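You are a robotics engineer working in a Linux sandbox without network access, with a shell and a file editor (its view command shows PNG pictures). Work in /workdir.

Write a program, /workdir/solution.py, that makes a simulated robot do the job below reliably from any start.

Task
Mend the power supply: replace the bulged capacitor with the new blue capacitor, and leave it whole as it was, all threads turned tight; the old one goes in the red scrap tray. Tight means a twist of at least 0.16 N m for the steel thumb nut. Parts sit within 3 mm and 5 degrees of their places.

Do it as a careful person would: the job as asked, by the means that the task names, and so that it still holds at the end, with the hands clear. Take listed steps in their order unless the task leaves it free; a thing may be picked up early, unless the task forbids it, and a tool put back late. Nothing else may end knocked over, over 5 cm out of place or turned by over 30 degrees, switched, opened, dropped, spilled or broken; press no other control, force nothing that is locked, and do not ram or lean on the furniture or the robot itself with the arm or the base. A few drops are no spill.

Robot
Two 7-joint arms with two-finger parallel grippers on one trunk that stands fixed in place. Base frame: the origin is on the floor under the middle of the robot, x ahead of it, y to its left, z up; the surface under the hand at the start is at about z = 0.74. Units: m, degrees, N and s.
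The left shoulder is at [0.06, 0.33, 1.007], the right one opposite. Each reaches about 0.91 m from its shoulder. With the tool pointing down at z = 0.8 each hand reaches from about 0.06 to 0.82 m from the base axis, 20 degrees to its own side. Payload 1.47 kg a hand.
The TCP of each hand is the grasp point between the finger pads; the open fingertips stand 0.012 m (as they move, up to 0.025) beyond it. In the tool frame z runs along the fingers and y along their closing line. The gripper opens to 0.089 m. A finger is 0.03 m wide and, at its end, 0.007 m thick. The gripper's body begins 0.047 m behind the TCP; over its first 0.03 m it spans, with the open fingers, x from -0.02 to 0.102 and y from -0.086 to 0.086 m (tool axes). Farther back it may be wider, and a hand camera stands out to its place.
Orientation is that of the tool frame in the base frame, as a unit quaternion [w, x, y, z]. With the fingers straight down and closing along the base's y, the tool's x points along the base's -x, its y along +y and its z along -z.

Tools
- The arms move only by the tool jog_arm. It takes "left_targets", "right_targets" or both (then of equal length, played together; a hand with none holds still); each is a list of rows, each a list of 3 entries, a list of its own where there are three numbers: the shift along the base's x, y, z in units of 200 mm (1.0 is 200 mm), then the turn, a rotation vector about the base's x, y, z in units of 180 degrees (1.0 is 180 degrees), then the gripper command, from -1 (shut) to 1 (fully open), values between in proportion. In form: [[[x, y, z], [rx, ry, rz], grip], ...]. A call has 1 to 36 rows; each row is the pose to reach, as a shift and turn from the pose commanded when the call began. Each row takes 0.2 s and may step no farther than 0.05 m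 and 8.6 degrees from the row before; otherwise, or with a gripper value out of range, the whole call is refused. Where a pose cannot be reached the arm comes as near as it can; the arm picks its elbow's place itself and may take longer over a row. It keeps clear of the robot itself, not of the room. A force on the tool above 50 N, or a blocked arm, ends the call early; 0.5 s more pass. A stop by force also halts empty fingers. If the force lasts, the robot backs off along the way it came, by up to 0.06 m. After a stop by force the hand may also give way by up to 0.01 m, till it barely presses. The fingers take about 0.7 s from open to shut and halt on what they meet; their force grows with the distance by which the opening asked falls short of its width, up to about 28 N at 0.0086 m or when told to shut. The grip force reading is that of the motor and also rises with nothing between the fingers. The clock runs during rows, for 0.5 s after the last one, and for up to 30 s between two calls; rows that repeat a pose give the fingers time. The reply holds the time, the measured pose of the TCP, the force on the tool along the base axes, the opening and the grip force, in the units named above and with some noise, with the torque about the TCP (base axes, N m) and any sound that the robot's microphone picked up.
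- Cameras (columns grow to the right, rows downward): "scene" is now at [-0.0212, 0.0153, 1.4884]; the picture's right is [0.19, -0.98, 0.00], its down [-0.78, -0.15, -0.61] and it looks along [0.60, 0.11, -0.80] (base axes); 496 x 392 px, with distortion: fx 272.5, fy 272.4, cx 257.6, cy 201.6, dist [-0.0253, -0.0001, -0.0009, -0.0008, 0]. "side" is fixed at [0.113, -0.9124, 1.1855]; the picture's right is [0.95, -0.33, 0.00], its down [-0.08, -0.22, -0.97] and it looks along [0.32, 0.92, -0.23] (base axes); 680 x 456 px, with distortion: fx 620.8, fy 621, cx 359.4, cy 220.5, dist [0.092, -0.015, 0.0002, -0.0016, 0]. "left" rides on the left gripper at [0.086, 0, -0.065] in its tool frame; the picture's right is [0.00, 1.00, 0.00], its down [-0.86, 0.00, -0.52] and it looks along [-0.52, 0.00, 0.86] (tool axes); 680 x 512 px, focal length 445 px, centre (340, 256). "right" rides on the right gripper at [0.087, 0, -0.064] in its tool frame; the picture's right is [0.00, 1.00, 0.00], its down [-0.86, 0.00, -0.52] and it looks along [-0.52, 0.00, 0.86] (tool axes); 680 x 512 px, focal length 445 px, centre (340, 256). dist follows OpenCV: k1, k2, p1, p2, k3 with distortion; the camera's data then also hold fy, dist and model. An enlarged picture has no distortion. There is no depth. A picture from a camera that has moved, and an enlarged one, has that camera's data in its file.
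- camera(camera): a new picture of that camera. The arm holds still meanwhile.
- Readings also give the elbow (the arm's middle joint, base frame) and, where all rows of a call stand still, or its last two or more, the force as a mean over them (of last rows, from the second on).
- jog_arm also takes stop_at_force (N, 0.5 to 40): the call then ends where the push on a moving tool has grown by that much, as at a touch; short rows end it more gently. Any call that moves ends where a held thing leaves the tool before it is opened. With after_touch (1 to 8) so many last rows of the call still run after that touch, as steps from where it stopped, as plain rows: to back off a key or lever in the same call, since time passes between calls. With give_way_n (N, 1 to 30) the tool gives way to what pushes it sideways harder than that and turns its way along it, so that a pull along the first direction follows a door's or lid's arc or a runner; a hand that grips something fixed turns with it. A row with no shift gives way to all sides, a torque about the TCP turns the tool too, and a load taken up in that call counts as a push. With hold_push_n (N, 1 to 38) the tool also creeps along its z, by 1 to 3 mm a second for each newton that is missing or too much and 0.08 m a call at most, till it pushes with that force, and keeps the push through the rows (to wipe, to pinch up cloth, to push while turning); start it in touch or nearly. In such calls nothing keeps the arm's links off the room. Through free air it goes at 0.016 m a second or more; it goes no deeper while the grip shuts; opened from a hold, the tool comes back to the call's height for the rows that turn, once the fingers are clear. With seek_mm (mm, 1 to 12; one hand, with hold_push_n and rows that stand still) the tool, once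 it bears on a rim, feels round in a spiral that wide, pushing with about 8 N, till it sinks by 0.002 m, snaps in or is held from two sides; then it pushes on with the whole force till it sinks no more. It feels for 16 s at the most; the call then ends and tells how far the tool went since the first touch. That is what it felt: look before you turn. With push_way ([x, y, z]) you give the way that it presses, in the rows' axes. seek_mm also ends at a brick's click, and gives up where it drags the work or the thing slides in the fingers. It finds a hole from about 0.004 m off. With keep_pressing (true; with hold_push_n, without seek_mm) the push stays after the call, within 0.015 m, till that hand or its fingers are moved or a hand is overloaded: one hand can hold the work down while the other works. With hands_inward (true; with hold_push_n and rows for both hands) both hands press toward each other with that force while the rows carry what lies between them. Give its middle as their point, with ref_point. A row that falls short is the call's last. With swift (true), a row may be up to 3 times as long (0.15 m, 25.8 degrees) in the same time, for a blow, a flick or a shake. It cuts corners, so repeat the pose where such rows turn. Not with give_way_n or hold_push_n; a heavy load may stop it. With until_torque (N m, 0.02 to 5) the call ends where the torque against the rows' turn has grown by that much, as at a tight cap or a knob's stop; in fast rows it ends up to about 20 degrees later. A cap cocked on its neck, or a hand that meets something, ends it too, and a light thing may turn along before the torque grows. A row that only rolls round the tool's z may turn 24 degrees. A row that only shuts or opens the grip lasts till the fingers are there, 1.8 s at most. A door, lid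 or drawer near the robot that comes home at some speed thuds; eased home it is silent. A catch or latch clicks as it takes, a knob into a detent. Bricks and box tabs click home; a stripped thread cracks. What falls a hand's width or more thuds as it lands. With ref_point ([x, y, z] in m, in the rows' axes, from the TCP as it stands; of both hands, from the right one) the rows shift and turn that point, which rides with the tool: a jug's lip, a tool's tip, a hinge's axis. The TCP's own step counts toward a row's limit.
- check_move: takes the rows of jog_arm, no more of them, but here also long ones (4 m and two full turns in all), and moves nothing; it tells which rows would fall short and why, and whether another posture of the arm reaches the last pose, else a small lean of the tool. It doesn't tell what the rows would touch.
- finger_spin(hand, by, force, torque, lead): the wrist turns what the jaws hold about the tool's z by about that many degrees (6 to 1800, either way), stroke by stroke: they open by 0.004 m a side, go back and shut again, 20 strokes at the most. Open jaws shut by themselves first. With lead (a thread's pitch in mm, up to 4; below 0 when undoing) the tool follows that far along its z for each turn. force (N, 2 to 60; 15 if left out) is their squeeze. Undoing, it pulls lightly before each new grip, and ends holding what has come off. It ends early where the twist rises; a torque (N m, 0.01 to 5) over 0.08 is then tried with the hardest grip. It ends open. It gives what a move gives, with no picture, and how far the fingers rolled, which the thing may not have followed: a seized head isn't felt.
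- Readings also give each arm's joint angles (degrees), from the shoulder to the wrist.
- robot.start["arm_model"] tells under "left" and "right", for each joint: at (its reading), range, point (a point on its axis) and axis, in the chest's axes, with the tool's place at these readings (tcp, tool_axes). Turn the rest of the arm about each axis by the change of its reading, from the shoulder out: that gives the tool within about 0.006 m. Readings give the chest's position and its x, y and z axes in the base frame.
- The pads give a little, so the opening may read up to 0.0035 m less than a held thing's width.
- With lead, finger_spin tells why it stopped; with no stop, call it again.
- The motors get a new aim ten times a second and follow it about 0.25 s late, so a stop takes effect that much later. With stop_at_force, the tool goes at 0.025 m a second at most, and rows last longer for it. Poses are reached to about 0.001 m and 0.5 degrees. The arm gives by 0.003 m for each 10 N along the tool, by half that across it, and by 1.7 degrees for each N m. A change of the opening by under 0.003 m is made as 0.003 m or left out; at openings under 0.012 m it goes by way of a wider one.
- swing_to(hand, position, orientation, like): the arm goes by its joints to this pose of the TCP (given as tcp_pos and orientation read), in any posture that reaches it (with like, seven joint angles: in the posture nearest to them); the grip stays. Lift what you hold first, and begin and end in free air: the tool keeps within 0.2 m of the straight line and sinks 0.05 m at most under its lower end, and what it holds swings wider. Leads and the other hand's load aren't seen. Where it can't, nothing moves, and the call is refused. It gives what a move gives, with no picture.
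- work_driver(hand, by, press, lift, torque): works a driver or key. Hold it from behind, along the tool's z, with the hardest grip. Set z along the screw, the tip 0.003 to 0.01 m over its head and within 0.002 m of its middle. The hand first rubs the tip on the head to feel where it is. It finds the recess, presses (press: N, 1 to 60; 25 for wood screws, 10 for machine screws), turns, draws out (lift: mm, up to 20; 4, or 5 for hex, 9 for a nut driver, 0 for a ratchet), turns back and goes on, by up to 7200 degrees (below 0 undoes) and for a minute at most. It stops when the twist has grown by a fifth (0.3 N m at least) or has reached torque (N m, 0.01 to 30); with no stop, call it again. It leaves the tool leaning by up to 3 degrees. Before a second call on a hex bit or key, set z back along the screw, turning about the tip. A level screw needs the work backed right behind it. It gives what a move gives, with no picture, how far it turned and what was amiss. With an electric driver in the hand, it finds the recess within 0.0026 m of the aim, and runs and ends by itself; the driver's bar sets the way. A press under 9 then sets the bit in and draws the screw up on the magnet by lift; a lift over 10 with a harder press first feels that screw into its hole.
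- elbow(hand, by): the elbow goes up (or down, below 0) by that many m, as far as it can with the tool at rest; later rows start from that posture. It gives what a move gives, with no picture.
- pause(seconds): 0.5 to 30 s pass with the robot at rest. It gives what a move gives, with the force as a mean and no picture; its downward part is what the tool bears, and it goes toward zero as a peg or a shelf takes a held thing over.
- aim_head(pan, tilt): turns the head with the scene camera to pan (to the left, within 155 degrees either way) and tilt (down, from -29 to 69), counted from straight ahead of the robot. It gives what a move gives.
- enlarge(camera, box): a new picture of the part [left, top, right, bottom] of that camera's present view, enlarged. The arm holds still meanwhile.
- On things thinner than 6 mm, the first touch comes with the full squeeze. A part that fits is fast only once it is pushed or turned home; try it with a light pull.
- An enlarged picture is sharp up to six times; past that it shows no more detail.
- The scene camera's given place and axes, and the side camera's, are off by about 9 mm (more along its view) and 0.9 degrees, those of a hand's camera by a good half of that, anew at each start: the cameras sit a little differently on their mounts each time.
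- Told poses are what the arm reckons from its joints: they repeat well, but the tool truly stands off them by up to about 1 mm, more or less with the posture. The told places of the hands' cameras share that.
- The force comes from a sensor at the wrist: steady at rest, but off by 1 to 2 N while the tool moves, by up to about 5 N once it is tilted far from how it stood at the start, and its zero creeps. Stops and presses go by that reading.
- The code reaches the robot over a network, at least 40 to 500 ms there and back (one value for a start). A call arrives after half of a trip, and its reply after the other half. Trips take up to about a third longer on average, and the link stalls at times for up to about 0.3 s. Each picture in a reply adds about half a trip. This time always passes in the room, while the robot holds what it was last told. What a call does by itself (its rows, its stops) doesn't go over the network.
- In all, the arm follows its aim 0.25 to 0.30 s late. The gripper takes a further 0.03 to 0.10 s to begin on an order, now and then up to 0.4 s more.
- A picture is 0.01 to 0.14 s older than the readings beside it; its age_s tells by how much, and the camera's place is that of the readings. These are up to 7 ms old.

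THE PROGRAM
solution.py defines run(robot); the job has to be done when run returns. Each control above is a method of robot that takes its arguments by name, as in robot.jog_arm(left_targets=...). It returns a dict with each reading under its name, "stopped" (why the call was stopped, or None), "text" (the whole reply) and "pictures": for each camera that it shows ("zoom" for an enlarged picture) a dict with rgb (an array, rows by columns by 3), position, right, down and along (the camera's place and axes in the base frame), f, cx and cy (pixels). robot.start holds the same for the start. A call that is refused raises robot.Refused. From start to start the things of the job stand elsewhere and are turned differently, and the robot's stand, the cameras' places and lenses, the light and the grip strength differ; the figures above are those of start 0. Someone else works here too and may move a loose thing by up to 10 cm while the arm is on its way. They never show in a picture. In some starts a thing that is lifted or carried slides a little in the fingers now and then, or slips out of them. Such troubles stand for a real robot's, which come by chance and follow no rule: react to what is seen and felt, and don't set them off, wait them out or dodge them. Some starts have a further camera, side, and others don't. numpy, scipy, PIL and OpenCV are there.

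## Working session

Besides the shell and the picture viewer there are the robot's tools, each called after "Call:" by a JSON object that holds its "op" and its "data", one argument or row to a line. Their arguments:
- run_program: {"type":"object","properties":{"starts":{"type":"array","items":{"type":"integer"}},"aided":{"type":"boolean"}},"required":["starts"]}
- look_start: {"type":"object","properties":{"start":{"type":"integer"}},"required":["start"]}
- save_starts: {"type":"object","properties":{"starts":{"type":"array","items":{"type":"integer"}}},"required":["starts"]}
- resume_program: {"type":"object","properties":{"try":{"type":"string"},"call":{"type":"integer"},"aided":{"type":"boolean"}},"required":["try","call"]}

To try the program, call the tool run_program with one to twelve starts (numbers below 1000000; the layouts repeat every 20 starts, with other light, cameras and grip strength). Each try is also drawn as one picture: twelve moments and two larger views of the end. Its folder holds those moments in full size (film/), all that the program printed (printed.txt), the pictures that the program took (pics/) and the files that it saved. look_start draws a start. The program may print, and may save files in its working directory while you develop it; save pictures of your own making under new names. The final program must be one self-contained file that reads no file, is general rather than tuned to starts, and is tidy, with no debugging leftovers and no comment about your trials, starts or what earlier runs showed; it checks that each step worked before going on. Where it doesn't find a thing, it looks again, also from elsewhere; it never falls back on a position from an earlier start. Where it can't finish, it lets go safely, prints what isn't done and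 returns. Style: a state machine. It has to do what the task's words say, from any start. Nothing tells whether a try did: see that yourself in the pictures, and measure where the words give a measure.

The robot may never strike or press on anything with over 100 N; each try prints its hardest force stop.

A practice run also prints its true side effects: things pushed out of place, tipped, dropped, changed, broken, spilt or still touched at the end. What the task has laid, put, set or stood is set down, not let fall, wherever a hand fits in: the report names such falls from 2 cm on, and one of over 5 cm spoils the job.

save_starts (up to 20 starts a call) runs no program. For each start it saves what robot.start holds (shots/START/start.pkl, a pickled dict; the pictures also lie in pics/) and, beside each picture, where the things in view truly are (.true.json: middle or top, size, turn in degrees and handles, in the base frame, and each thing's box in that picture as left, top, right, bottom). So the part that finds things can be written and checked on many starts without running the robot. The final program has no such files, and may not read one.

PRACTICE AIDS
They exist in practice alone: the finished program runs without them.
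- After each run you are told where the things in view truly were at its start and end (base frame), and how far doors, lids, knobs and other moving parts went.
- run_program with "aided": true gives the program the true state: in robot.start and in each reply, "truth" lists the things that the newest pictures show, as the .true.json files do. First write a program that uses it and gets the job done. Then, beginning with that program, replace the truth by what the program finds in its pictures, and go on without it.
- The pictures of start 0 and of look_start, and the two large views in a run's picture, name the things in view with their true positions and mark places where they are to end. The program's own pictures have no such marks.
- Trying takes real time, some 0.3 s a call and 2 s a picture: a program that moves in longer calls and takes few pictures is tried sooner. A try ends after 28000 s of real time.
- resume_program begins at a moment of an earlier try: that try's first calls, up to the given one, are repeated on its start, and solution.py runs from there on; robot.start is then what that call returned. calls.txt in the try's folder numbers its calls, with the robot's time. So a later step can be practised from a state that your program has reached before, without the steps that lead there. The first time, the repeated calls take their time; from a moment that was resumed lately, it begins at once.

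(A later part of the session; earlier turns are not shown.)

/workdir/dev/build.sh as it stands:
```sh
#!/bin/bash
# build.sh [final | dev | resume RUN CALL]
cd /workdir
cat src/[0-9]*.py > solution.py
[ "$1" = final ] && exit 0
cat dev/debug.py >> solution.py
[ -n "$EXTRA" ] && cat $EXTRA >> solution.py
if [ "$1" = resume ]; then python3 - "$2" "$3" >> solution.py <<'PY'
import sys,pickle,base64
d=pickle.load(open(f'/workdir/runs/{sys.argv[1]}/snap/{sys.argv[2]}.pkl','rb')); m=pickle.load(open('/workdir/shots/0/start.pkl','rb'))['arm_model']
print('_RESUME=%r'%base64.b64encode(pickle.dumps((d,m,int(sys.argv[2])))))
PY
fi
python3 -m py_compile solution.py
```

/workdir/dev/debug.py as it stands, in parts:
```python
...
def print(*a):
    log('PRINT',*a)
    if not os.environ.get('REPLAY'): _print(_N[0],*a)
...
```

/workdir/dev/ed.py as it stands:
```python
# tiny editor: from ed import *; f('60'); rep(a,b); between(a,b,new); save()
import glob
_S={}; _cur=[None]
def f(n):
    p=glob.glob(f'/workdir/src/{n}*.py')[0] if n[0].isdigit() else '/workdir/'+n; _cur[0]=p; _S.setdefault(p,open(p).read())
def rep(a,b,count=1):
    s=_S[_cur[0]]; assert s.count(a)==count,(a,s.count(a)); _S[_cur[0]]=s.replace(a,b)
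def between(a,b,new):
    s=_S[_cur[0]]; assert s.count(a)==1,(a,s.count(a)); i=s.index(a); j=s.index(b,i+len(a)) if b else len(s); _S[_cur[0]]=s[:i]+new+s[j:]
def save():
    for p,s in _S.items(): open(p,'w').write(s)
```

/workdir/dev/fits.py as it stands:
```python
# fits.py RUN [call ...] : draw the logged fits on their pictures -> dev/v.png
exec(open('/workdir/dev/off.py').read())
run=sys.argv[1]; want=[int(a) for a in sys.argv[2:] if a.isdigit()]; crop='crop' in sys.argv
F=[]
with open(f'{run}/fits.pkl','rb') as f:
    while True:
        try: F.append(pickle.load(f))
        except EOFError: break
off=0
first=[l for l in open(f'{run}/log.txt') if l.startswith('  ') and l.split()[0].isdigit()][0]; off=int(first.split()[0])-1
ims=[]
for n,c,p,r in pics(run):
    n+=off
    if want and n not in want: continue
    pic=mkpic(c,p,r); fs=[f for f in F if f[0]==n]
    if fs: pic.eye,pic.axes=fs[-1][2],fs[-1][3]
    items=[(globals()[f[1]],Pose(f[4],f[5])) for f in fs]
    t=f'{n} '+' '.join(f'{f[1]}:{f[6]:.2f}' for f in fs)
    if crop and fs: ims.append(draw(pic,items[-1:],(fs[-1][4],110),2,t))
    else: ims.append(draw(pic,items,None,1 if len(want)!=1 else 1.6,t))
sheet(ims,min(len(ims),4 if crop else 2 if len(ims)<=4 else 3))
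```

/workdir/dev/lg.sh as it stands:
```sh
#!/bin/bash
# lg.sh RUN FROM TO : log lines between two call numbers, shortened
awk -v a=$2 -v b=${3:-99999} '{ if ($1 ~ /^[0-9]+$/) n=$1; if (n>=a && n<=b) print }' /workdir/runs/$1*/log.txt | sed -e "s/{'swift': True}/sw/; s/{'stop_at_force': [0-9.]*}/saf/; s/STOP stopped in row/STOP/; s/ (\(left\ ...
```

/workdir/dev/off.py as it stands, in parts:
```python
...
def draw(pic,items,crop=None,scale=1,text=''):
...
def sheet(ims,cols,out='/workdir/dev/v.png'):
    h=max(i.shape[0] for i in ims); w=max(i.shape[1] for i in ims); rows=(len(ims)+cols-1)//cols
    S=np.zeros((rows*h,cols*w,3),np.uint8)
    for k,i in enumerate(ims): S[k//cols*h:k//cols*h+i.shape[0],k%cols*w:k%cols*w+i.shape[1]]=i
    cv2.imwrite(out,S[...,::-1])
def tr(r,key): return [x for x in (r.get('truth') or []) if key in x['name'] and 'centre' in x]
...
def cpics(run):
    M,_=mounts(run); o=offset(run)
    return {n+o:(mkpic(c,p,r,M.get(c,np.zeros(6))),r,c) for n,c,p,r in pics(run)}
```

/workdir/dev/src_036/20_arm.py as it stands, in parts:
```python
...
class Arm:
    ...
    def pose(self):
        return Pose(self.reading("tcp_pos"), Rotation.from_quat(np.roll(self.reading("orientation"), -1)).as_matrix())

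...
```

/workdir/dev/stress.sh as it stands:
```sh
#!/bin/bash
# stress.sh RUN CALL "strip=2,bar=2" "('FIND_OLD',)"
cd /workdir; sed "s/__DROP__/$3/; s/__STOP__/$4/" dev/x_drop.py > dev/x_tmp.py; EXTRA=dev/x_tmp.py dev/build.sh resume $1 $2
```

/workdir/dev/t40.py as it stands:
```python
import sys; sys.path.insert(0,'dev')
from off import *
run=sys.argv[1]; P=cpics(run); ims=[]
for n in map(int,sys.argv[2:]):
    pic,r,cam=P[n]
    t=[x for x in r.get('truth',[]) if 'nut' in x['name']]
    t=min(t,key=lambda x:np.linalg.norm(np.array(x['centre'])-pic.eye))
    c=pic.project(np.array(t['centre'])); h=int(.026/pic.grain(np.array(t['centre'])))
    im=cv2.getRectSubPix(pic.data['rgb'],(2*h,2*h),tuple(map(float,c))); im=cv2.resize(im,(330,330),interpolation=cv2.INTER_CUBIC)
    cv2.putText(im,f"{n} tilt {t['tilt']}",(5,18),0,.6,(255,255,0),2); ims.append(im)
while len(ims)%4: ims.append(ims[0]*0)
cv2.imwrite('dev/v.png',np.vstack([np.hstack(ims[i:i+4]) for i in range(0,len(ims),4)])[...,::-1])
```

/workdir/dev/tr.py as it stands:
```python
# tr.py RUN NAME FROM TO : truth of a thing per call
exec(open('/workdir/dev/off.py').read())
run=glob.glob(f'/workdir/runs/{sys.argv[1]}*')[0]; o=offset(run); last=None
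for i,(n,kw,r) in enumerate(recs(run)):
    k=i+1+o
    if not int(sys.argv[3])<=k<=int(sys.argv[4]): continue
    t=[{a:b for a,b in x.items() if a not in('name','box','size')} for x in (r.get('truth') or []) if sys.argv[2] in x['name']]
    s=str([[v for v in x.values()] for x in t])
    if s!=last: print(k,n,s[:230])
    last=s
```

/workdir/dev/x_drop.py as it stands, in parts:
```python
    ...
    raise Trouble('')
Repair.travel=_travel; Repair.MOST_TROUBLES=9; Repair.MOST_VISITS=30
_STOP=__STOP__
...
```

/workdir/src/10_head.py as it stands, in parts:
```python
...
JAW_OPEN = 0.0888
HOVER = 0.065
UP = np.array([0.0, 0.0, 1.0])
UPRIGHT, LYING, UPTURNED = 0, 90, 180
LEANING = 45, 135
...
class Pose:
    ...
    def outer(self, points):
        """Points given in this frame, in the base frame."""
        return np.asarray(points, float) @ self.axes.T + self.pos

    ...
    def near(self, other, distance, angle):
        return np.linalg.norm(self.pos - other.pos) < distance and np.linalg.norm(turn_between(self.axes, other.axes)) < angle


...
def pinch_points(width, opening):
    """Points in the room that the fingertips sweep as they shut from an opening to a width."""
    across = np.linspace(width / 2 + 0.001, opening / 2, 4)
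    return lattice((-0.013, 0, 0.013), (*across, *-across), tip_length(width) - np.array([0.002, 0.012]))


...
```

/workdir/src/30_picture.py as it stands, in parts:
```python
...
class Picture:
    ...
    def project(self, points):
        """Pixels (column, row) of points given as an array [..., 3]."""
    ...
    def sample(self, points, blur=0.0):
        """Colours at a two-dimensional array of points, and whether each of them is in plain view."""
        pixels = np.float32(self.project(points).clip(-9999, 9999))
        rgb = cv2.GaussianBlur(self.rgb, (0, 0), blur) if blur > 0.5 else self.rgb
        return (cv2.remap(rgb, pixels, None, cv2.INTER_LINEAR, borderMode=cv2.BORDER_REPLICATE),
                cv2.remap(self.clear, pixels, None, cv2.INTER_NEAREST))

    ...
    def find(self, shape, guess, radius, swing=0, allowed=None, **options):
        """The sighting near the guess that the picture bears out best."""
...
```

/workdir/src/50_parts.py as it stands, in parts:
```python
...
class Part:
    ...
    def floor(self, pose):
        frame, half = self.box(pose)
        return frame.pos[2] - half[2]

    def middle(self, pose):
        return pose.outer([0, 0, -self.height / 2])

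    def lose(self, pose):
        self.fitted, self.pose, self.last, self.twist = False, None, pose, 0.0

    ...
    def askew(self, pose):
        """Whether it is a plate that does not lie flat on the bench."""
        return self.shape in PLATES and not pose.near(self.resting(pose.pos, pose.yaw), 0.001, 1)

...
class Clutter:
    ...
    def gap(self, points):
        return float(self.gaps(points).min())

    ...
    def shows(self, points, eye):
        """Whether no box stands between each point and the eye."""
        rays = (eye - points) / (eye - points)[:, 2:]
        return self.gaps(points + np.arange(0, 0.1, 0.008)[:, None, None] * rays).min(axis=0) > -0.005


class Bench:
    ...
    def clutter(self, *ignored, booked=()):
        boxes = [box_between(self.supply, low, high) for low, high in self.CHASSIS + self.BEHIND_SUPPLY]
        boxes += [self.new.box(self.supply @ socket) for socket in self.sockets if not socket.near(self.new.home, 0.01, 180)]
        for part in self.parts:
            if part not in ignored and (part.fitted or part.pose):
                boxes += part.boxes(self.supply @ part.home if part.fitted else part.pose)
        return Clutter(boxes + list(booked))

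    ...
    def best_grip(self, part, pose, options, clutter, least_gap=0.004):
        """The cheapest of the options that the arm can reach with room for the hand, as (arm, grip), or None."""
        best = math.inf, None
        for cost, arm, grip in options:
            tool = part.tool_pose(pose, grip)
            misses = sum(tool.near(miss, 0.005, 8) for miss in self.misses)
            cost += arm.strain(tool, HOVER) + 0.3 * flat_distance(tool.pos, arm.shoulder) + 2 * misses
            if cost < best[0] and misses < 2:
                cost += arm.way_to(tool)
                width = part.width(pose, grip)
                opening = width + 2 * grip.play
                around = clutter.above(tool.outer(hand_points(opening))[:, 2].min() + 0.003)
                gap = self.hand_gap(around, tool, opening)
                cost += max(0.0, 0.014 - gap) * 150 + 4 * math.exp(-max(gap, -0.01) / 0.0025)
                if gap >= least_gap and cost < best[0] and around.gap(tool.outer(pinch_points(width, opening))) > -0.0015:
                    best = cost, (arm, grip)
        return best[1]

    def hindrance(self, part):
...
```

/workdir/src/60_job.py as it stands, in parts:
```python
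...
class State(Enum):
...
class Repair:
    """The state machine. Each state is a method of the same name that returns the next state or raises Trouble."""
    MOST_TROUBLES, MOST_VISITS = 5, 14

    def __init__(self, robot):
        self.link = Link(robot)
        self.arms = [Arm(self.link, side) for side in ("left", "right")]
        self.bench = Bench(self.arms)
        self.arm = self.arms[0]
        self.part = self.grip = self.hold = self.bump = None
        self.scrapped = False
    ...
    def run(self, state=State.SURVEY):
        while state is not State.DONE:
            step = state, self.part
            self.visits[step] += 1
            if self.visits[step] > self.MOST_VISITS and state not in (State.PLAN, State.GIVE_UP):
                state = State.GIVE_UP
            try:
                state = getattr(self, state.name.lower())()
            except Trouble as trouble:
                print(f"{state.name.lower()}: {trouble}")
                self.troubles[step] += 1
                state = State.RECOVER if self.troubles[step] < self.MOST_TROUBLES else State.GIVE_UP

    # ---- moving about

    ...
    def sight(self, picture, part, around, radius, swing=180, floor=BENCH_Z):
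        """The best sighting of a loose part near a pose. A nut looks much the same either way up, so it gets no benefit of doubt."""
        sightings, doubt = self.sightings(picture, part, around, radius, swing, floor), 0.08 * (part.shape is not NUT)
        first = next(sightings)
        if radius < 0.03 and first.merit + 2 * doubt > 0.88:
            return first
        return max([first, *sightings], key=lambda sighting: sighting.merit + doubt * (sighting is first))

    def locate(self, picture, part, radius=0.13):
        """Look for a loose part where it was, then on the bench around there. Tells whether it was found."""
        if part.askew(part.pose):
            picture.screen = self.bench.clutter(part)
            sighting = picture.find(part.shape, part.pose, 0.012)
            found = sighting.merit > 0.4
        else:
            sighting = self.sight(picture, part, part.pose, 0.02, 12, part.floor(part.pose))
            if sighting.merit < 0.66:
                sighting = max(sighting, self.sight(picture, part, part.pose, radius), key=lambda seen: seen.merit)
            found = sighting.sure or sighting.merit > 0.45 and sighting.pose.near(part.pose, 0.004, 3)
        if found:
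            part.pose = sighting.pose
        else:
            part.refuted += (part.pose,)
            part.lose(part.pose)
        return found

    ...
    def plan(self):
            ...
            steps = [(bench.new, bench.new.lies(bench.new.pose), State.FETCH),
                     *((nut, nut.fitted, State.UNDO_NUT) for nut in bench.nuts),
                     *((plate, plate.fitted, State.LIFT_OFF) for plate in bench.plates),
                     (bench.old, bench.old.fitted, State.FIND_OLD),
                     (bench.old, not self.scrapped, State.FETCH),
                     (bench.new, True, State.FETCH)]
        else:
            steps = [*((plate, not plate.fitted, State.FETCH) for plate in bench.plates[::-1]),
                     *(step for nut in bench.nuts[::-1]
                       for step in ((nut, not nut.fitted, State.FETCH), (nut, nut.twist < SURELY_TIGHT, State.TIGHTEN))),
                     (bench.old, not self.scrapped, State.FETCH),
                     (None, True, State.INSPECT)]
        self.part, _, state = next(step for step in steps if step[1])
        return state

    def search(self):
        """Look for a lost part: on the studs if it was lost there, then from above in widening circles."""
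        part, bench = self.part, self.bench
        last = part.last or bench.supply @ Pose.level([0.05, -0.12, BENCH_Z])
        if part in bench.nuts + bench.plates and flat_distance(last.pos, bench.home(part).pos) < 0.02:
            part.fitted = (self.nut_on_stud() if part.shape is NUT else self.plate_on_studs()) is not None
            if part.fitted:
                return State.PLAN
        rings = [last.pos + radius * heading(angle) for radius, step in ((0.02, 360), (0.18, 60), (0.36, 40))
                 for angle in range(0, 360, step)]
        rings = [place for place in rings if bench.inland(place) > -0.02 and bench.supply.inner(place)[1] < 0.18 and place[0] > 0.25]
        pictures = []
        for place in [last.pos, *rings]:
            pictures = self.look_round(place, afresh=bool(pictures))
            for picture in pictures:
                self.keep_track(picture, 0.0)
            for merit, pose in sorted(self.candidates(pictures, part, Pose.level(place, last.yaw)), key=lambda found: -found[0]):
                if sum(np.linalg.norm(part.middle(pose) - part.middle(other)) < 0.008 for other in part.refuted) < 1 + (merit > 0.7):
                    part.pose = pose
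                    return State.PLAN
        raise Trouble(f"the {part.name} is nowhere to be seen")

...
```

Call:
{"op": "resume_program", "data": {
  "try": "034_start15",
  "call": 223,
  "aided": true
}}

```text
start 15: the program ran to its end; ended at 3559 s after 608 calls; force stops 0; side effects: none; picture: runs/040_start15/film.png
truly, at the start (base frame, m): green capacitor cover middle [0.595, 0.015, 0.821], turned -90.0 degrees; blue capacitor middle [0.689, -0.178, 0.753], turned 42.0 degrees; steel thumb nut middle [0.595, 0.097, 0.858], turned -90.0 degrees; steel thumb nut middle [0.595, -0.067, 0.858], turned -90.0 degrees; red scrap tray top [0.431, 0.029, 0.744], turned -114.0 degrees; red scrap tray middle [0.431, 0.029, 0.754], turned -114.0 degrees; small plywood block middle [0.6, -0.19, 0.749], turned -90.0 degrees; power supply chassis middle [0.64, 0.015, 0.8], turned -90.0 degrees
truly, at the end (base frame, m): green capacitor cover middle [0.595, 0.014, 0.821], turned -90.0 degrees; steel thumb nut middle [0.594, 0.193, 0.747], turned 74.0 degrees; steel thumb nut middle [0.576, -0.113, 0.797], turned -147.0 degrees; bulged capacitor middle [0.431, 0.028, 0.771], turned -100.0 degrees; red scrap tray top [0.431, 0.028, 0.744], turned -114.0 degrees
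231 DROP right thumb nut (array([ 0.157, -0.031,  0.747]), -135, 0)
231 start_nut: 
264 DROP right thumb nut (array([ 0.128, -0.019,  0.797]), -57, 0)
264 start_nut: 
341 search: the right thumb nut is nowhere to be seen
403 search: the right thumb nut is nowhere to be seen
463 search: the right thumb nut is nowhere to be seen
523 search: the right thumb nut is nowhere to be seen
585 search: the right thumb nut is nowhere to be seen
645 search: the right thumb nut is nowhere to be seen
707 search: the right thumb nut is nowhere to be seen
769 search: the right thumb nut is nowhere to be seen
829 search: the right thumb nut is nowhere to be seen
831 Not done: the left thumb nut is not in its place; the right thumb nut is not in its place; the left thumb nut is not known to be tight; the right thumb nut is not known to be tight
```

```bash
cd /workdir; W=170 dev/lg.sh 040_start15 262 300 | grep -v "no [0-9.]*s$" | head -70; python3 dev/t40.py runs/040_start15 $(grep " camera 'right'\| camera 'left'" <(W=100 dev/lg.sh 040_start15 266 285) | awk '{print $1}' | head -8)
```

```text
 262 t=682.8 r n=3 d=[ 0. 0. 20.] r=0.0 p=[ 0.5202 -0.2443 0.7873] y=-165.2 l=[ 0. -0.2] F=[-0.1, -0.6, -0.3] Tz=0.0 w=0.0236 g=28.0 J7=0 
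== start_nut right thumb nut (call 262, t=683)
 263 t=688.7 r n=25 d=[ 57.7 136.7 124.9] r=108.3 p=[ 0.5783 -0.1077 0.912 ] y=-57.0 l=[ 0.3 -0. ] F=[-0.3, -0.7, 0.1] Tz=0.01 w=0.0304 g=0.1 J7=-89 
 264 camera 'scene'
PRINT start_nut: 
== recover right thumb nut (call 264, t=689)
 265 t=690.3 r n=1 d=[0. 0. 0.] r=0.0 p=[ 0.5784 -0.1077 0.9121] y=-56.5 l=[ 0.3 -0. ] F=[-0.3, -0.4, 0.1] Tz=0.01 w=0.0356 g=0.0 J7=-90 
 266 t=691.5 r n=1 d=[0. 0. 0.] r=0.0 p=[ 0.5783 -0.1077 0.9121] y=-56.5 l=[ 0.3 -0. ] F=[-0.4, -0.5, 0.0] Tz=0.01 w=0.0444 g=0.1 J7=-90 
 267 t=693.3 r n=5 d=[-0. -0.1 65. ] r=0.0 p=[ 0.5778 -0.1073 0.9774] y=-56.5 l=[ 0.3 -0. ] F=[-0.3, -0.7, 0.2] Tz=0.0 w=0.0444 g=0.2 J7=-92 
== search right thumb nut (call 267, t=693)
 268 t=694.5 r n=2 d=[-22.3 28.6 32.7] r=4.9 sw p=[ 0.5555 -0.0794 1.0094] y=-52.0 l=[-0.2 -0.2] F=[0.0, -0.7, -0.4] Tz=0.01 w=0.0888 g=0.1 J7=-93 
 269 camera 'right'
 270 t=696.9 r n=6 d=[50.6 -5.8 0.2] r=89.9 sw p=[ 0.6061 -0.0848 1.0096] y=-141.8 l=[-0. 0.1] F=[-0.1, -0.6, 0.0] Tz=0.01 w=0.0888 g=0.1 J7=-8 
 271 camera 'right'
 fit BLOCK pic269 r=0.01 [ 0.5993 -0.1907 0.758 ] d=[0. 0.4 0. ] yaw=-88.73 sup=0.90 seen=1.00 tint=1.00 OK 0.1s
 fit OLD_CAP pic271 r=0.01 [0.432 0.0285 0.798 ] d=[ 0.2 -0. 0. ] yaw=170.00 sup=0.77 seen=1.00 tint=1.00 OK 0.1s
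 fit TRAY pic271 r=0.01 [0.4313 0.029 0.768 ] d=[ 0.5 -0. 0. ] yaw=-113.60 sup=0.79 seen=0.83 tint=0.88 OK 0.1s
 fit BLOCK pic271 r=0.01 [ 0.5991 -0.191 0.758 ] d=[-0.2 -0.3 0. ] yaw=-88.82 sup=0.84 seen=1.00 tint=1.00 OK 0.1s
 fit NUT pic269 r=0.18 [ 0.576 -0.1116 0.805 ] d=[ -63.8 -126.3 0. ] yaw=-89.94 sup=0.90 seen=1.00 tint=1.00 OK 0.5s
 fit NUT pic271 r=0.01 [ 0.5767 -0.1119 0.805 ] d=[ 0.7 -0.3 0. ] yaw=-89.94 sup=0.93 seen=1.00 tint=1.00 OK 0.1s
 fit NUT pic269 r=0.19 [ 0.5771 -0.1132 0.791 ] d=[ -62.7 -127.9 0. ] yaw=-89.94 sup=0.66 seen=1.00 tint=1.00 OK 0.5s
 fit NUT pic271 r=0.01 [ 0.5751 -0.1131 0.791 ] d=[-2. 0.1 0. ] yaw=-89.94 sup=0.66 seen=1.00 tint=1.00 OK 0.1s
 fit LYING_NUT pic269 r=0.19 [ 0.5755 -0.111 0.8064] d=[ -64.4 -125.7 0. ] yaw=-127.28 sup=0.64 seen=1.00 tint=1.00 OK 1.1s
 fit LYING_NUT pic271 r=0.18 [ 0.5602 -0.128 0.7554] d=[-17.8 -20.8 0. ] yaw=114.55 sup=0.65 seen=0.68 tint=1.00 OK 1.1s
 fit NUT pic271 r=0.18 [ 0.5767 -0.1119 0.805 ] d=[ -63.1 -126.6 0. ] yaw=-89.94 sup=0.93 seen=1.00 tint=1.00 OK 0.6s
 fit NUT pic269 r=0.01 [ 0.576 -0.1116 0.805 ] d=[-0.7 0.3 0. ] yaw=-89.94 sup=0.90 seen=1.00 tint=1.00 OK 0.1s
 fit NUT pic271 r=0.19 [ 0.5751 -0.1131 0.791 ] d=[ -64.7 -127.8 0. ] yaw=-89.94 sup=0.66 seen=1.00 tint=1.00 OK 0.6s
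 fit NUT pic269 r=0.01 [ 0.5771 -0.1132 0.791 ] d=[ 2. -0.1 0. ] yaw=-89.94 sup=0.66 seen=1.00 tint=1.00 OK 0.0s
== review (call 271, t=697)
 272 t=728.5 r n=2 d=[16.3 42.5 0.1] r=3.0 sw p=[ 0.6228 -0.0425 1.0099] y=-138.7 l=[0.2 0.2] F=[0.0, -0.5, 0.2] Tz=0.01 w=0.0888 g=0.0 J7=-8 
 273 camera 'right'
 274 t=731.1 r n=6 d=[-50.9 3.4 0. ] r=90.0 sw p=[ 0.5719 -0.039 1.0101] y=-48.7 l=[-0.2 -0.1] F=[-0.4, -0.7, 0.1] Tz=0.01 w=0.0888 g=0.1 J7=-90 
 275 camera 'right'
 fit OLD_CAP pic273 r=0.01 [0.4316 0.0285 0.798 ] d=[-0.4 0.1 0. ] yaw=170.00 sup=0.81 seen=1.00 tint=1.00 OK 0.1s
 fit TRAY pic273 r=0.01 [0.4307 0.0278 0.768 ] d=[-0.6 -1.2 0. ] yaw=-113.90 sup=0.73 seen=1.00 tint=0.88 OK 0.1s
 fit BLOCK pic273 r=0.01 [ 0.5991 -0.1911 0.758 ] d=[ 0. -0. 0.] yaw=-88.82 sup=0.89 seen=1.00 tint=1.00 OK 0.1s
 fit BLOCK pic275 r=0.01 [ 0.5994 -0.191 0.758 ] d=[0.3 0. 0. ] yaw=-88.67 sup=0.91 seen=1.00 tint=1.00 OK 0.1s
== fetch right thumb nut (call 275, t=731)
 276 t=733.7 r n=5 d=[ 4.2 -72.5 -127. ] r=41.2 sw p=[ 0.5761 -0.1118 0.8828] y=-90.0 l=[0. 0.3] F=[-0.4, -0.9, 0.2] Tz=0.01 w=0.0376 g=0.1 J7=-57 
 277 camera 'right'
== search right thumb nut (call 277, t=734)
 278 t=740.8 r n=5 d=[ -5. 35.7 127. ] r=7.9 sw p=[ 0.5708 -0.0764 1.0098] y=-82.1 l=[ 0.1 -0.1] F=[0.0, -0.7, -0.4] Tz=0.01 w=0.0888 g=0.1 J7=-63 
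 279 camera 'right'
 280 t=743.6 r n=8 d=[ 38.4 -49.1 0. ] r=120.0 sw p=[ 0.6096 -0.1253 1.0097] y=157.7 l=[ 0.1 -0. ] F=[0.1, -0.5, 0.2] Tz=0.01 w=0.0888 g=0.0 J7=46 
 281 camera 'right'
 fit BLOCK pic279 r=0.01 [ 0.5993 -0.191 0.758 ] d=[-0.2 0. 0. ] yaw=-88.79 sup=0.95 seen=1.00 tint=1.00 OK 0.1s
 fit OLD_CAP pic281 r=0.01 [0.4318 0.0283 0.798 ] d=[ 0.2 -0.2 0. ] yaw=170.00 sup=0.75 seen=1.00 tint=1.00 OK 0.1s
 fit TRAY pic281 r=0.01 [0.4312 0.029 0.768 ] d=[0.5 1.1 0. ] yaw=-113.99 sup=0.80 seen=1.00 tint=0.94 OK 0.1s
 fit BLOCK pic281 r=0.01 [ 0.5992 -0.1908 0.758 ] d=[-0.1 0.2 0. ] yaw=-88.83 sup=0.91 seen=1.00 tint=1.00 OK 0.1s
 fit NUT pic279 r=0.18 [ 0.5762 -0.1118 0.805 ] d=[ -63.6 -126.5 0. ] yaw=-89.94 sup=0.75 seen=1.00 tint=1.00 OK 0.4s
 fit NUT pic281 r=0.01 [ 0.5768 -0.1123 0.805 ] d=[ 0.6 -0.5 0. ] yaw=-89.94 sup=0.92 seen=1.00 tint=1.00 OK 0.1s
 fit NUT pic281 r=0.18 [ 0.5768 -0.1123 0.805 ] d=[ -63. -127. 0.] yaw=-89.94 sup=0.93 seen=1.00 tint=1.00 OK 0.4s
 fit NUT pic279 r=0.01 [ 0.5762 -0.1118 0.805 ] d=[-0.6 0.5 0. ] yaw=-89.94 sup=0.75 seen=1.00 tint=1.00 OK 0.1s
 fit NUT pic281 r=0.19 [ 0.5751 -0.1116 0.791 ] d=[ -64.7 -126.3 0. ] yaw=-89.94 sup=0.67 seen=1.00 tint=1.00 OK 0.4s
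 fit LYING_NUT pic281 r=0.19 [ 0.5778 -0.1127 0.8064] d=[ -62. -127.4 0. ] yaw=51.98 sup=0.77 seen=1.00 tint=1.00 OK 0.8s
== fetch right thumb nut (call 281, t=744)
 282 t=775.0 r n=9 d=[ -32.6 12.8 -126.9] r=112.2 sw p=[ 0.5768 -0.112 0.8831] y=-89.7 l=[-0. 0.2] F=[-0.1, -0.6, 0.4] Tz=0.01 w=0.038 g=0.2 J7=-56 
 283 camera 'right'
== search right thumb nut (call 283, t=775)
 284 t=782.7 r n=5 d=[ -4.9 35.6 127. ] r=7.7 sw p=[ 0.5711 -0.0765 1.0094] y=-82.2 l=[0.2 0. ] F=[0.5, -0.9, -0.1] Tz=0.01 w=0.0884 g=0.0 J7=-63 
 285 camera 'right'
 286 t=785.6 r n=8 d=[ 38.4 -49.3 0.1] r=120.0 sw p=[ 0.6101 -0.1256 1.0096] y=157.7 l=[ 0.2 -0. ] F=[0.0, -1.2, 0.1] Tz=0.01 w=0.0884 g=0.1 J7=47 
 287 camera 'right'
 fit BLOCK pic285 r=0.01 [ 0.5992 -0.1908 0.758 ] d=[ 0. -0. 0.] yaw=-88.73 sup=0.93 seen=1.00 tint=1.00 OK 0.1s
 fit OLD_CAP pic287 r=0.01 [0.432 0.0283 0.798 ] d=[ 0.2 -0. 0. ] yaw=170.00 sup=0.75 seen=1.00 tint=1.00 OK 0.1s
 fit TRAY pic287 r=0.01 [0.4314 0.029 0.768 ] d=[ 0.2 -0. 0. ] yaw=-113.92 sup=0.82 seen=1.00 tint=0.94 OK 0.1s
 fit BLOCK pic287 r=0.01 [ 0.5993 -0.1908 0.758 ] d=[0.1 0.1 0. ] yaw=-88.79 sup=0.89 seen=1.00 tint=1.00 OK 0.1s
 fit NUT pic285 r=0.18 [ 0.5762 -0.1116 0.805 ] d=[ -63.6 -126.3 0. ] yaw=-89.94 sup=0.76 seen=0.96 tint=1.00 OK 0.4s
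 fit NUT pic287 r=0.01 [ 0.5769 -0.1122 0.805 ] d=[ 0.7 -0.6 0. ] yaw=-89.94 sup=0.91 seen=1.00 tint=1.00 OK 0.1s
 fit NUT pic287 r=0.18 [ 0.5769 -0.1122 0.805 ] d=[ -62.9 -126.9 0. ] yaw=-89.94 sup=0.91 seen=1.00 tint=1.00 OK 0.4s
```

```bash
cd /workdir && W=170 dev/lg.sh 040_start15 277 278 | head -16;  W=170 dev/lg.sh 040_start15 283 284 | head -12; python3 dev/fits.py runs/040_start15 277 283
```

```text
 277 camera 'right'
 fit NUT pic277 r=0.02 [ 0.5764 -0.111 0.805 ] d=[0.4 0.5 0. ] yaw=-89.94 sup=0.39 seen=1.00 tint=1.00 no 0.0s
 fit LYING_NUT pic277 r=0.03 [ 0.548 -0.0954 0.8028] d=[-28. 16.1 0. ] yaw=-89.76 sup=0.00 seen=1.00 tint=1.00 no 0.8s
 fit NUT pic277 r=0.03 [ 0.5763 -0.1139 0.791 ] d=[ 0.3 -2.3 0. ] yaw=-89.94 sup=0.36 seen=1.00 tint=1.00 no 0.2s
 fit LYING_NUT pic277 r=0.03 [ 0.6099 -0.1067 0.8064] d=[33.9 4.9 0. ] yaw=138.13 sup=0.32 seen=1.00 tint=1.00 no 0.7s
 fit LYING_NUT pic277 r=0.03 [ 0.6052 -0.1119 0.7993] d=[29.2 -0.3 0. ] yaw=-41.25 sup=0.28 seen=1.00 tint=1.00 no 0.8s
 fit NUT pic277 r=0.13 [ 0.6313 -0.1701 0.754 ] d=[ 55.3 -58.5 0. ] yaw=-89.94 sup=0.27 seen=0.89 tint=1.00 no 0.4s
 fit LYING_NUT pic277 r=0.14 [ 0.6329 -0.1735 0.7518] d=[ 56.9 -61.9 0. ] yaw=88.07 sup=0.39 seen=0.69 tint=1.00 no 0.5s
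 fit NUT pic277 r=0.14 [ 0.454 -0.0339 0.74 ] d=[-122. 77.7 0. ] yaw=-89.94 sup=0.37 seen=0.66 tint=1.00 no 0.4s
 fit LYING_NUT pic277 r=0.14 [ 0.5982 -0.2281 0.7554] d=[ 22.2 -116.5 0. ] yaw=1.89 sup=0.27 seen=0.78 tint=1.00 no 0.5s
 fit LYING_NUT pic277 r=0.14 [ 0.6309 -0.1772 0.7483] d=[ 54.9 -65.6 0. ] yaw=12.98 sup=0.33 seen=0.76 tint=1.00 no 0.6s
== search right thumb nut (call 277, t=734)
 278 t=740.8 r n=5 d=[ -5. 35.7 127. ] r=7.9 sw p=[ 0.5708 -0.0764 1.0098] y=-82.1 l=[ 0.1 -0.1] F=[0.0, -0.7, -0.4] Tz=0.01 w=0.0888 g=0.1 J7=-63 
 283 camera 'right'
 fit NUT pic283 r=0.02 [ 0.5762 -0.1114 0.805 ] d=[-0.6 0.9 0. ] yaw=-89.94 sup=0.40 seen=1.00 tint=1.00 no 0.0s
 fit LYING_NUT pic283 r=0.03 [ 0.5477 -0.0956 0.8028] d=[-29.1 16.7 0. ] yaw=-91.06 sup=0.00 seen=1.00 tint=1.00 no 0.9s
 fit NUT pic283 r=0.03 [ 0.5762 -0.1143 0.791 ] d=[-0.7 -2. 0. ] yaw=-89.94 sup=0.34 seen=1.00 tint=1.00 no 0.2s
 fit LYING_NUT pic283 r=0.03 [ 0.5966 -0.1075 0.8064] d=[19.8 4.8 0. ] yaw=-135.20 sup=0.32 seen=1.00 tint=1.00 no 0.8s
 fit LYING_NUT pic283 r=0.03 [ 0.6049 -0.1123 0.7993] d=[28.1 -0. 0. ] yaw=-43.52 sup=0.28 seen=1.00 tint=1.00 no 0.9s
 fit NUT pic283 r=0.13 [ 0.5528 -0.223 0.754 ] d=[ -24. -110.8 0. ] yaw=-89.94 sup=0.28 seen=1.00 tint=1.00 no 0.4s
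 fit LYING_NUT pic283 r=0.14 [ 0.6483 -0.1608 0.7518] d=[ 71.4 -48.5 0. ] yaw=105.52 sup=0.33 seen=1.00 tint=1.00 no 0.6s
 fit NUT pic283 r=0.14 [ 0.4538 -0.0343 0.74 ] d=[-123. 78. 0.] yaw=-89.94 sup=0.36 seen=0.61 tint=1.00 no 0.4s
 fit LYING_NUT pic283 r=0.14 [ 0.6064 -0.133 0.7554] d=[ 29.6 -20.7 0. ] yaw=-146.29 sup=0.20 seen=1.00 tint=1.00 no 0.6s
 fit LYING_NUT pic283 r=0.14 [ 0.6307 -0.1777 0.7483] d=[ 53.8 -65.4 0. ] yaw=14.55 sup=0.38 seen=0.69 tint=1.00 no 0.6s
== search right thumb nut (call 283, t=775)
```

View /workdir/dev/v.png

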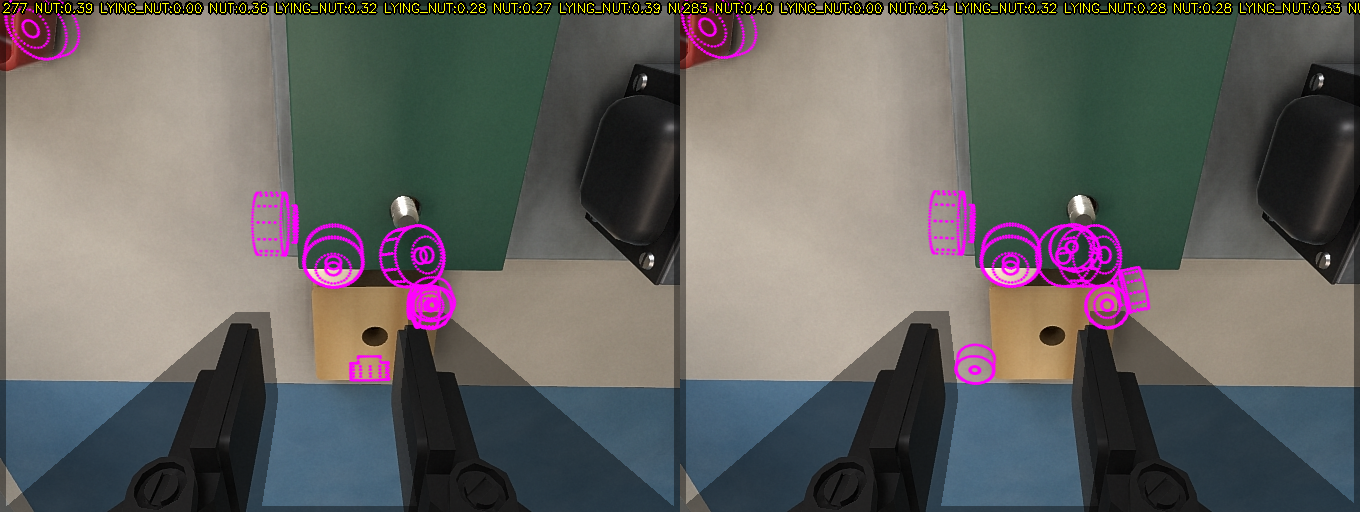

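```bash
cd /workdir && PYTHONPATH=dev python3 - <<'E'
from ed import *
f('10')
rep("""HOVER = 0.065
""","""HOVER = 0.065
HAND_CAMERA = np.array([0.086, 0.0, -0.065])
""")
save()
f('50')
rep("""                cost += max(0.0, 0.014 - gap) * 150 + 4 * math.exp(-max(gap, -0.01) / 0.0025)
                if gap >= least_gap and cost < best[0] and around.gap(tool.outer(pinch_points(width, opening))) > -0.0015:
                    best = cost, (arm, grip)
""","""                cost += max(0.0, 0.014 - gap) * 150 + 4 * math.exp(-max(gap, -0.01) / 0.0025)
                if gap >= least_gap and cost < best[0] and around.gap(tool.outer(pinch_points(width, opening))) > -0.0015:
                    cost += 2 * part.hidden(pose, clutter, tool.outer(HAND_CAMERA) + UP * HOVER)
                    best = (cost, (arm, grip)) if cost < best[0] else best
""")
rep("""    def lose(self, pose):""","""    def hidden(self, pose, clutter, eye):
        \"\"\"The share of it that other things hide from an eye.\"\"\"
        return 1 - clutter.shows(pose.outer(self.shape.solids[0][::1 + len(self.shape.solids[0]) // 10]), eye).mean()

    def lose(self, pose):""")
save()
f('60')
between("    def locate(self","        if found:","""    def locate(self, picture, part, radius=0.13):
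        \"\"\"Look for a loose part where it was, then on the bench around there. Tells whether it was found.\"\"\"
        picture.screen = self.bench.clutter(part)
        if part.hidden(part.pose, picture.screen, picture.eye) > 0.7:
            return True
        if part.askew(part.pose):
            sighting = picture.find(part.shape, part.pose, 0.012)
            found = sighting.merit > 0.4
        else:
            sighting = self.sight(picture, part, part.pose, 0.02, 12, part.floor(part.pose))
            if sighting.merit < 0.66:
                sighting = max(sighting, self.sight(picture, part, part.pose, radius), key=lambda seen: seen.merit)
            found = sighting.sure or sighting.merit > 0.45 and sighting.pose.near(part.pose, 0.004, 3)
""")
rep("""                if sum(np.linalg.norm(part.middle(pose) - part.middle(other)) < 0.008 for other in part.refuted) < 1 + (merit > 0.7):
                    part.pose = pose
                    return State.PLAN
        raise""","""                refutals = sum(np.linalg.norm(part.middle(pose) - part.middle(other)) < 0.008 for other in part.refuted)
                if refutals == 0 or merit > 0.6 + 0.1 * refutals:
                    part.pose = pose
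                    return State.PLAN
        part.refuted = ()
        raise""")
rep("""                     *(step for nut in bench.nuts[::-1]
""","""                     *(step for nut in sorted(bench.nuts[::-1], key=lambda nut: self.troubles[State.SEARCH, nut])
""")
rep("""                self.troubles[step] += 1
                state = State.RECOVER if self.troubles[step] < self.MOST_TROUBLES else State.GIVE_UP
""","""                self.troubles[step] += 1
                most = self.MOST_SEARCHES if state is State.SEARCH else self.MOST_TROUBLES
                state = State.RECOVER if self.troubles[step] < most else State.GIVE_UP
""")
rep("MOST_TROUBLES, MOST_VISITS = 5, 14","MOST_SEARCHES, MOST_TROUBLES, MOST_VISITS = 3, 6, 14")
save()
E
sed -i 's/Repair.MOST_TROUBLES=9;/Repair.MOST_TROUBLES=9; Repair.MOST_SEARCHES=1;/' dev/x_drop.py; ls runs/040_start15/snap | sort -n | head -12 | tr '\n' ' '; dev/stress.sh 040_start15 275 "nut=5" "('NUTS','INSPECT')"
```

```text
223.pkl 238.pkl 242.pkl 253.pkl 257.pkl 271.pkl 275.pkl 281.pkl 342.pkl 404.pkl 464.pkl 524.pkl 
```

Call:
{"op": "resume_program", "data": {
  "try": "040_start15",
  "call": 275,
  "aided": true
}}

```text
start 15: the program ran to its end; ended at 1263 s after 136 calls; force stops 0; side effects: none; picture: runs/041_start15/film.png
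truly, at the start (base frame, m): green capacitor cover middle [0.595, 0.015, 0.821], turned -90.0 degrees; blue capacitor middle [0.689, -0.178, 0.753], turned 42.0 degrees; steel thumb nut middle [0.595, 0.097, 0.858], turned -90.0 degrees; steel thumb nut middle [0.595, -0.067, 0.858], turned -90.0 degrees; red scrap tray top [0.431, 0.029, 0.744], turned -114.0 degrees; red scrap tray middle [0.431, 0.029, 0.754], turned -114.0 degrees; small plywood block middle [0.6, -0.19, 0.749], turned -90.0 degrees; power supply chassis middle [0.64, 0.015, 0.8], turned -90.0 degrees
truly, at the end (base frame, m): green capacitor cover middle [0.595, 0.014, 0.821], turned -90.0 degrees; steel thumb nut middle [0.594, 0.193, 0.747], turned 74.0 degrees; steel thumb nut middle [0.828, -0.266, 0.752], turned -167.0 degrees; bulged capacitor middle [0.431, 0.028, 0.771], turned -100.0 degrees; red scrap tray top [0.431, 0.028, 0.744], turned -114.0 degrees
282 DROP right thumb nut (array([ 0.155, -0.02 ,  0.747]), 133, 180)
282 park: 
301 DROP right thumb nut (array([ 0.086, -0.09 ,  0.752]), -21, 90)
301 park: 
346 DROP right thumb nut (array([0.29 , 0.092, 0.753]), -100, 69)
346 start_nut: 
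409 search: the right thumb nut is nowhere to be seen
411 Not done: the left thumb nut is not in its place; the right thumb nut is not in its place; the left thumb nut is not known to be tight; the right thumb nut is not known to be tight
```

```bash
cd /workdir; grep "^==\|PRINT" runs/041_start15/log.txt | cut -c1-100 | head -40; python3 dev/tr.py 041_start15 nut 340 352 | cut -c1-170; python3 - <<'E'
import sys; sys.path.insert(0,'/workdir/dev')
from off import *
P=cpics('/workdir/runs/041_start15'); c=np.array([.828,-.266,.752]); ims=[]
for n,(p,r,cam) in P.items():
    if n<346 or cam=='scene': continue
    px=p.project(c)
    if 0<px[0]<680 and 0<px[1]<512: print(n,px.round(),np.linalg.norm(p.eye-c).round(2),p.sample(c[None,None])[1].all(),[t['centre'] for t in tr(r,'nut')]); ims.append(draw(p,[],(c,80),2,str(n)))
sheet(ims[:12],4)
E
```

```text
== fetch right thumb nut (call 275, t=731)
== park right thumb nut (call 280, t=742)
PRINT park: 
== recover right thumb nut (call 282, t=745)
== search right thumb nut (call 285, t=750)
== review  (call 289, t=754)
== fetch right thumb nut (call 293, t=784)
== park right thumb nut (call 299, t=800)
PRINT park: 
== recover right thumb nut (call 301, t=804)
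== search right thumb nut (call 304, t=809)
== review  (call 308, t=813)
== fetch right thumb nut (call 312, t=847)
== park right thumb nut (call 318, t=866)
== fetch right thumb nut (call 323, t=877)
== park right thumb nut (call 329, t=895)
== review  (call 335, t=911)
== fetch right thumb nut (call 339, t=916)
== start_nut right thumb nut (call 344, t=930)
PRINT start_nut: 
== recover right thumb nut (call 346, t=936)
== search right thumb nut (call 349, t=940)
PRINT search: the right thumb nut is nowhere to be seen
== give_up right thumb nut (call 409, t=1249)
PRINT Not done: the left thumb nut is not in its place; the right thumb nut is not in its place; the
340 jog_arm [[[0.594, 0.193, 0.747], 74.0, 0, [0.74, 0.754]], [[0.519, -0.245, 0.747], 164.0, 0, [0.74, 0.754]]]
343 jog_arm [[[0.594, 0.193, 0.747], 74.0, 0, [0.74, 0.754]], [[0.519, -0.244, 0.747], 164.0, 1, [0.74, 0.754]]]
344 jog_arm [[[0.594, 0.193, 0.747], 74.0, 0, [0.74, 0.754]], [[0.518, -0.244, 0.767], 164.0, 1, [0.76, 0.774]]]
345 jog_arm [[[0.594, 0.193, 0.747], 74.0, 0, [0.74, 0.754]], [[0.631, -0.243, 0.755], -137.0, 45, [0.739, 0.772]]]
346 camera [[[0.594, 0.193, 0.747], 74.0, 0, [0.74, 0.754]], [[0.688, -0.275, 0.753], 170.0, 69, [0.738, 0.767]]]
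347 jog_arm [[[0.594, 0.193, 0.747], 74.0, 0, [0.74, 0.754]], [[0.828, -0.266, 0.752], -167.0, 90, [0.735, 0.769]]]
351 [435. 417.] 0.53 True [[0.594, 0.193, 0.747], [0.828, -0.266, 0.752]]
355 [423. 405.] 0.52 True [[0.594, 0.193, 0.747], [0.828, -0.266, 0.752]]
359 [266. 339.] 0.45 True [[0.594, 0.193, 0.747], [0.828, -0.266, 0.752]]
361 [97. 82.] 0.37 True [[0.594, 0.193, 0.747], [0.828, -0.266, 0.752]]
364 [544. 413.] 0.55 False [[0.594, 0.193, 0.747], [0.828, -0.266, 0.752]]
388 [521. 238.] 0.4 True [[0.594, 0.193, 0.747], [0.828, -0.266, 0.752]]
390 [140. 215.] 0.4 True [[0.594, 0.193, 0.747], [0.828, -0.266, 0.752]]
407 [270. 412.] 0.52 True [[0.594, 0.193, 0.747], [0.828, -0.266, 0.752]]
```

View /workdir/dev/v.png

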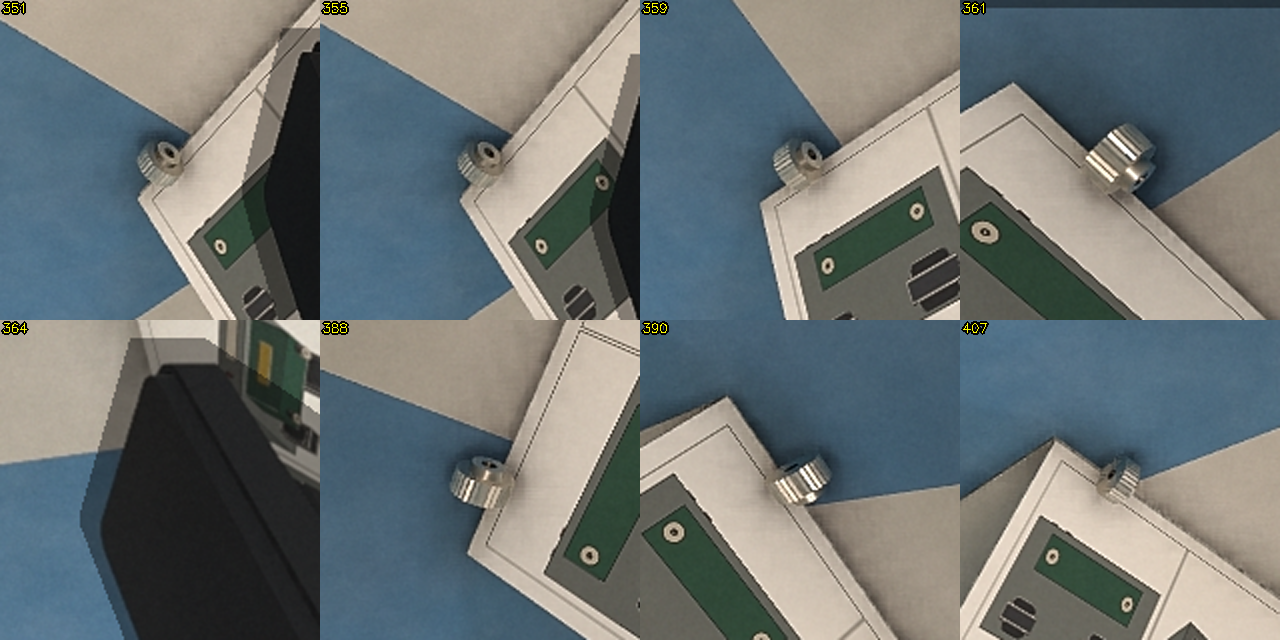

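```bash
cd /workdir; grep "^==" runs/034_start15/log.txt | sed -n 8,22p; dev/stress.sh 034_start15 136 "bulged=2,new=3" "('PUT_ON',)"
```

```text
== park right thumb nut (call 100, t=303)
== lift_off cover (call 105, t=320)
== park cover (call 111, t=337)
== lift_off insulating strip (call 116, t=350)
== park insulating strip (call 121, t=361)
== lift_off clamp bar (call 126, t=374)
== park clamp bar (call 131, t=387)
== find_old bulged capacitor (call 136, t=401)
== unplug bulged capacitor (call 138, t=404)
== scrap_old bulged capacitor (call 142, t=416)
== check_tray bulged capacitor (call 149, t=429)
== fetch new capacitor (call 151, t=431)
== plug_in new capacitor (call 156, t=442)
== fetch clamp bar (call 176, t=475)
== put_on clamp bar (call 182, t=490)
```

Call:
{"op": "resume_program", "data": {
  "try": "034_start15",
  "call": 136,
  "aided": true
}}

```text
start 15: the program ran to its end; ended at 961 s after 240 calls; force stops 0; side effects: none; picture: runs/042_start15/film.png
truly, at the start (base frame, m): green capacitor cover middle [0.595, 0.015, 0.821], turned -90.0 degrees; blue capacitor middle [0.689, -0.178, 0.753], turned 42.0 degrees; steel thumb nut middle [0.595, 0.097, 0.858], turned -90.0 degrees; steel thumb nut middle [0.595, -0.067, 0.858], turned -90.0 degrees; red scrap tray top [0.431, 0.029, 0.744], turned -114.0 degrees; red scrap tray middle [0.431, 0.029, 0.754], turned -114.0 degrees; small plywood block middle [0.6, -0.19, 0.749], turned -90.0 degrees; power supply chassis middle [0.64, 0.015, 0.8], turned -90.0 degrees
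truly, at the end (base frame, m): red insulating strip middle [0.595, 0.016, 0.846], turned -90.0 degrees; green capacitor cover middle [0.595, 0.016, 0.821], turned -90.0 degrees; blue capacitor middle [0.595, 0.015, 0.81], turned -90.0 degrees; steel thumb nut middle [0.594, 0.193, 0.747], turned 74.0 degrees; steel thumb nut middle [0.52, -0.244, 0.747], turned 40.0 degrees; bulged capacitor middle [0.43, 0.027, 0.758], turned 20.0 degrees; red scrap tray top [0.432, 0.029, 0.744], turned -113.0 degrees; power supply chassis middle [0.64, 0.015, 0.8], turned -90.0 degrees; red scrap tray middle [0.432, 0.029, 0.754], turned -113.0 degrees; small plywood block middle [0.6, -0.19, 0.749], turned -90.0 degrees; power supply leaflet middle [0.896, -0.078, 0.873], turned -78.0 degrees
144 DROP bulged capacitor (array([-0.015, -0.075,  0.767]), -110, 0)
144 scrap_old: 
193 DROP new capacitor (array([-0.003, -0.023,  0.817]), -31, 0)
193 plug_in: 
221 DROP new capacitor (array([-0.001, -0.011,  0.817]), 0, 24)
221 plug_in: 
235 drag_out: no hand can get at the new capacitor
258 DROP new capacitor (array([ 0.098, -0.115,  0.754]), 122, 90)
258 park:
```

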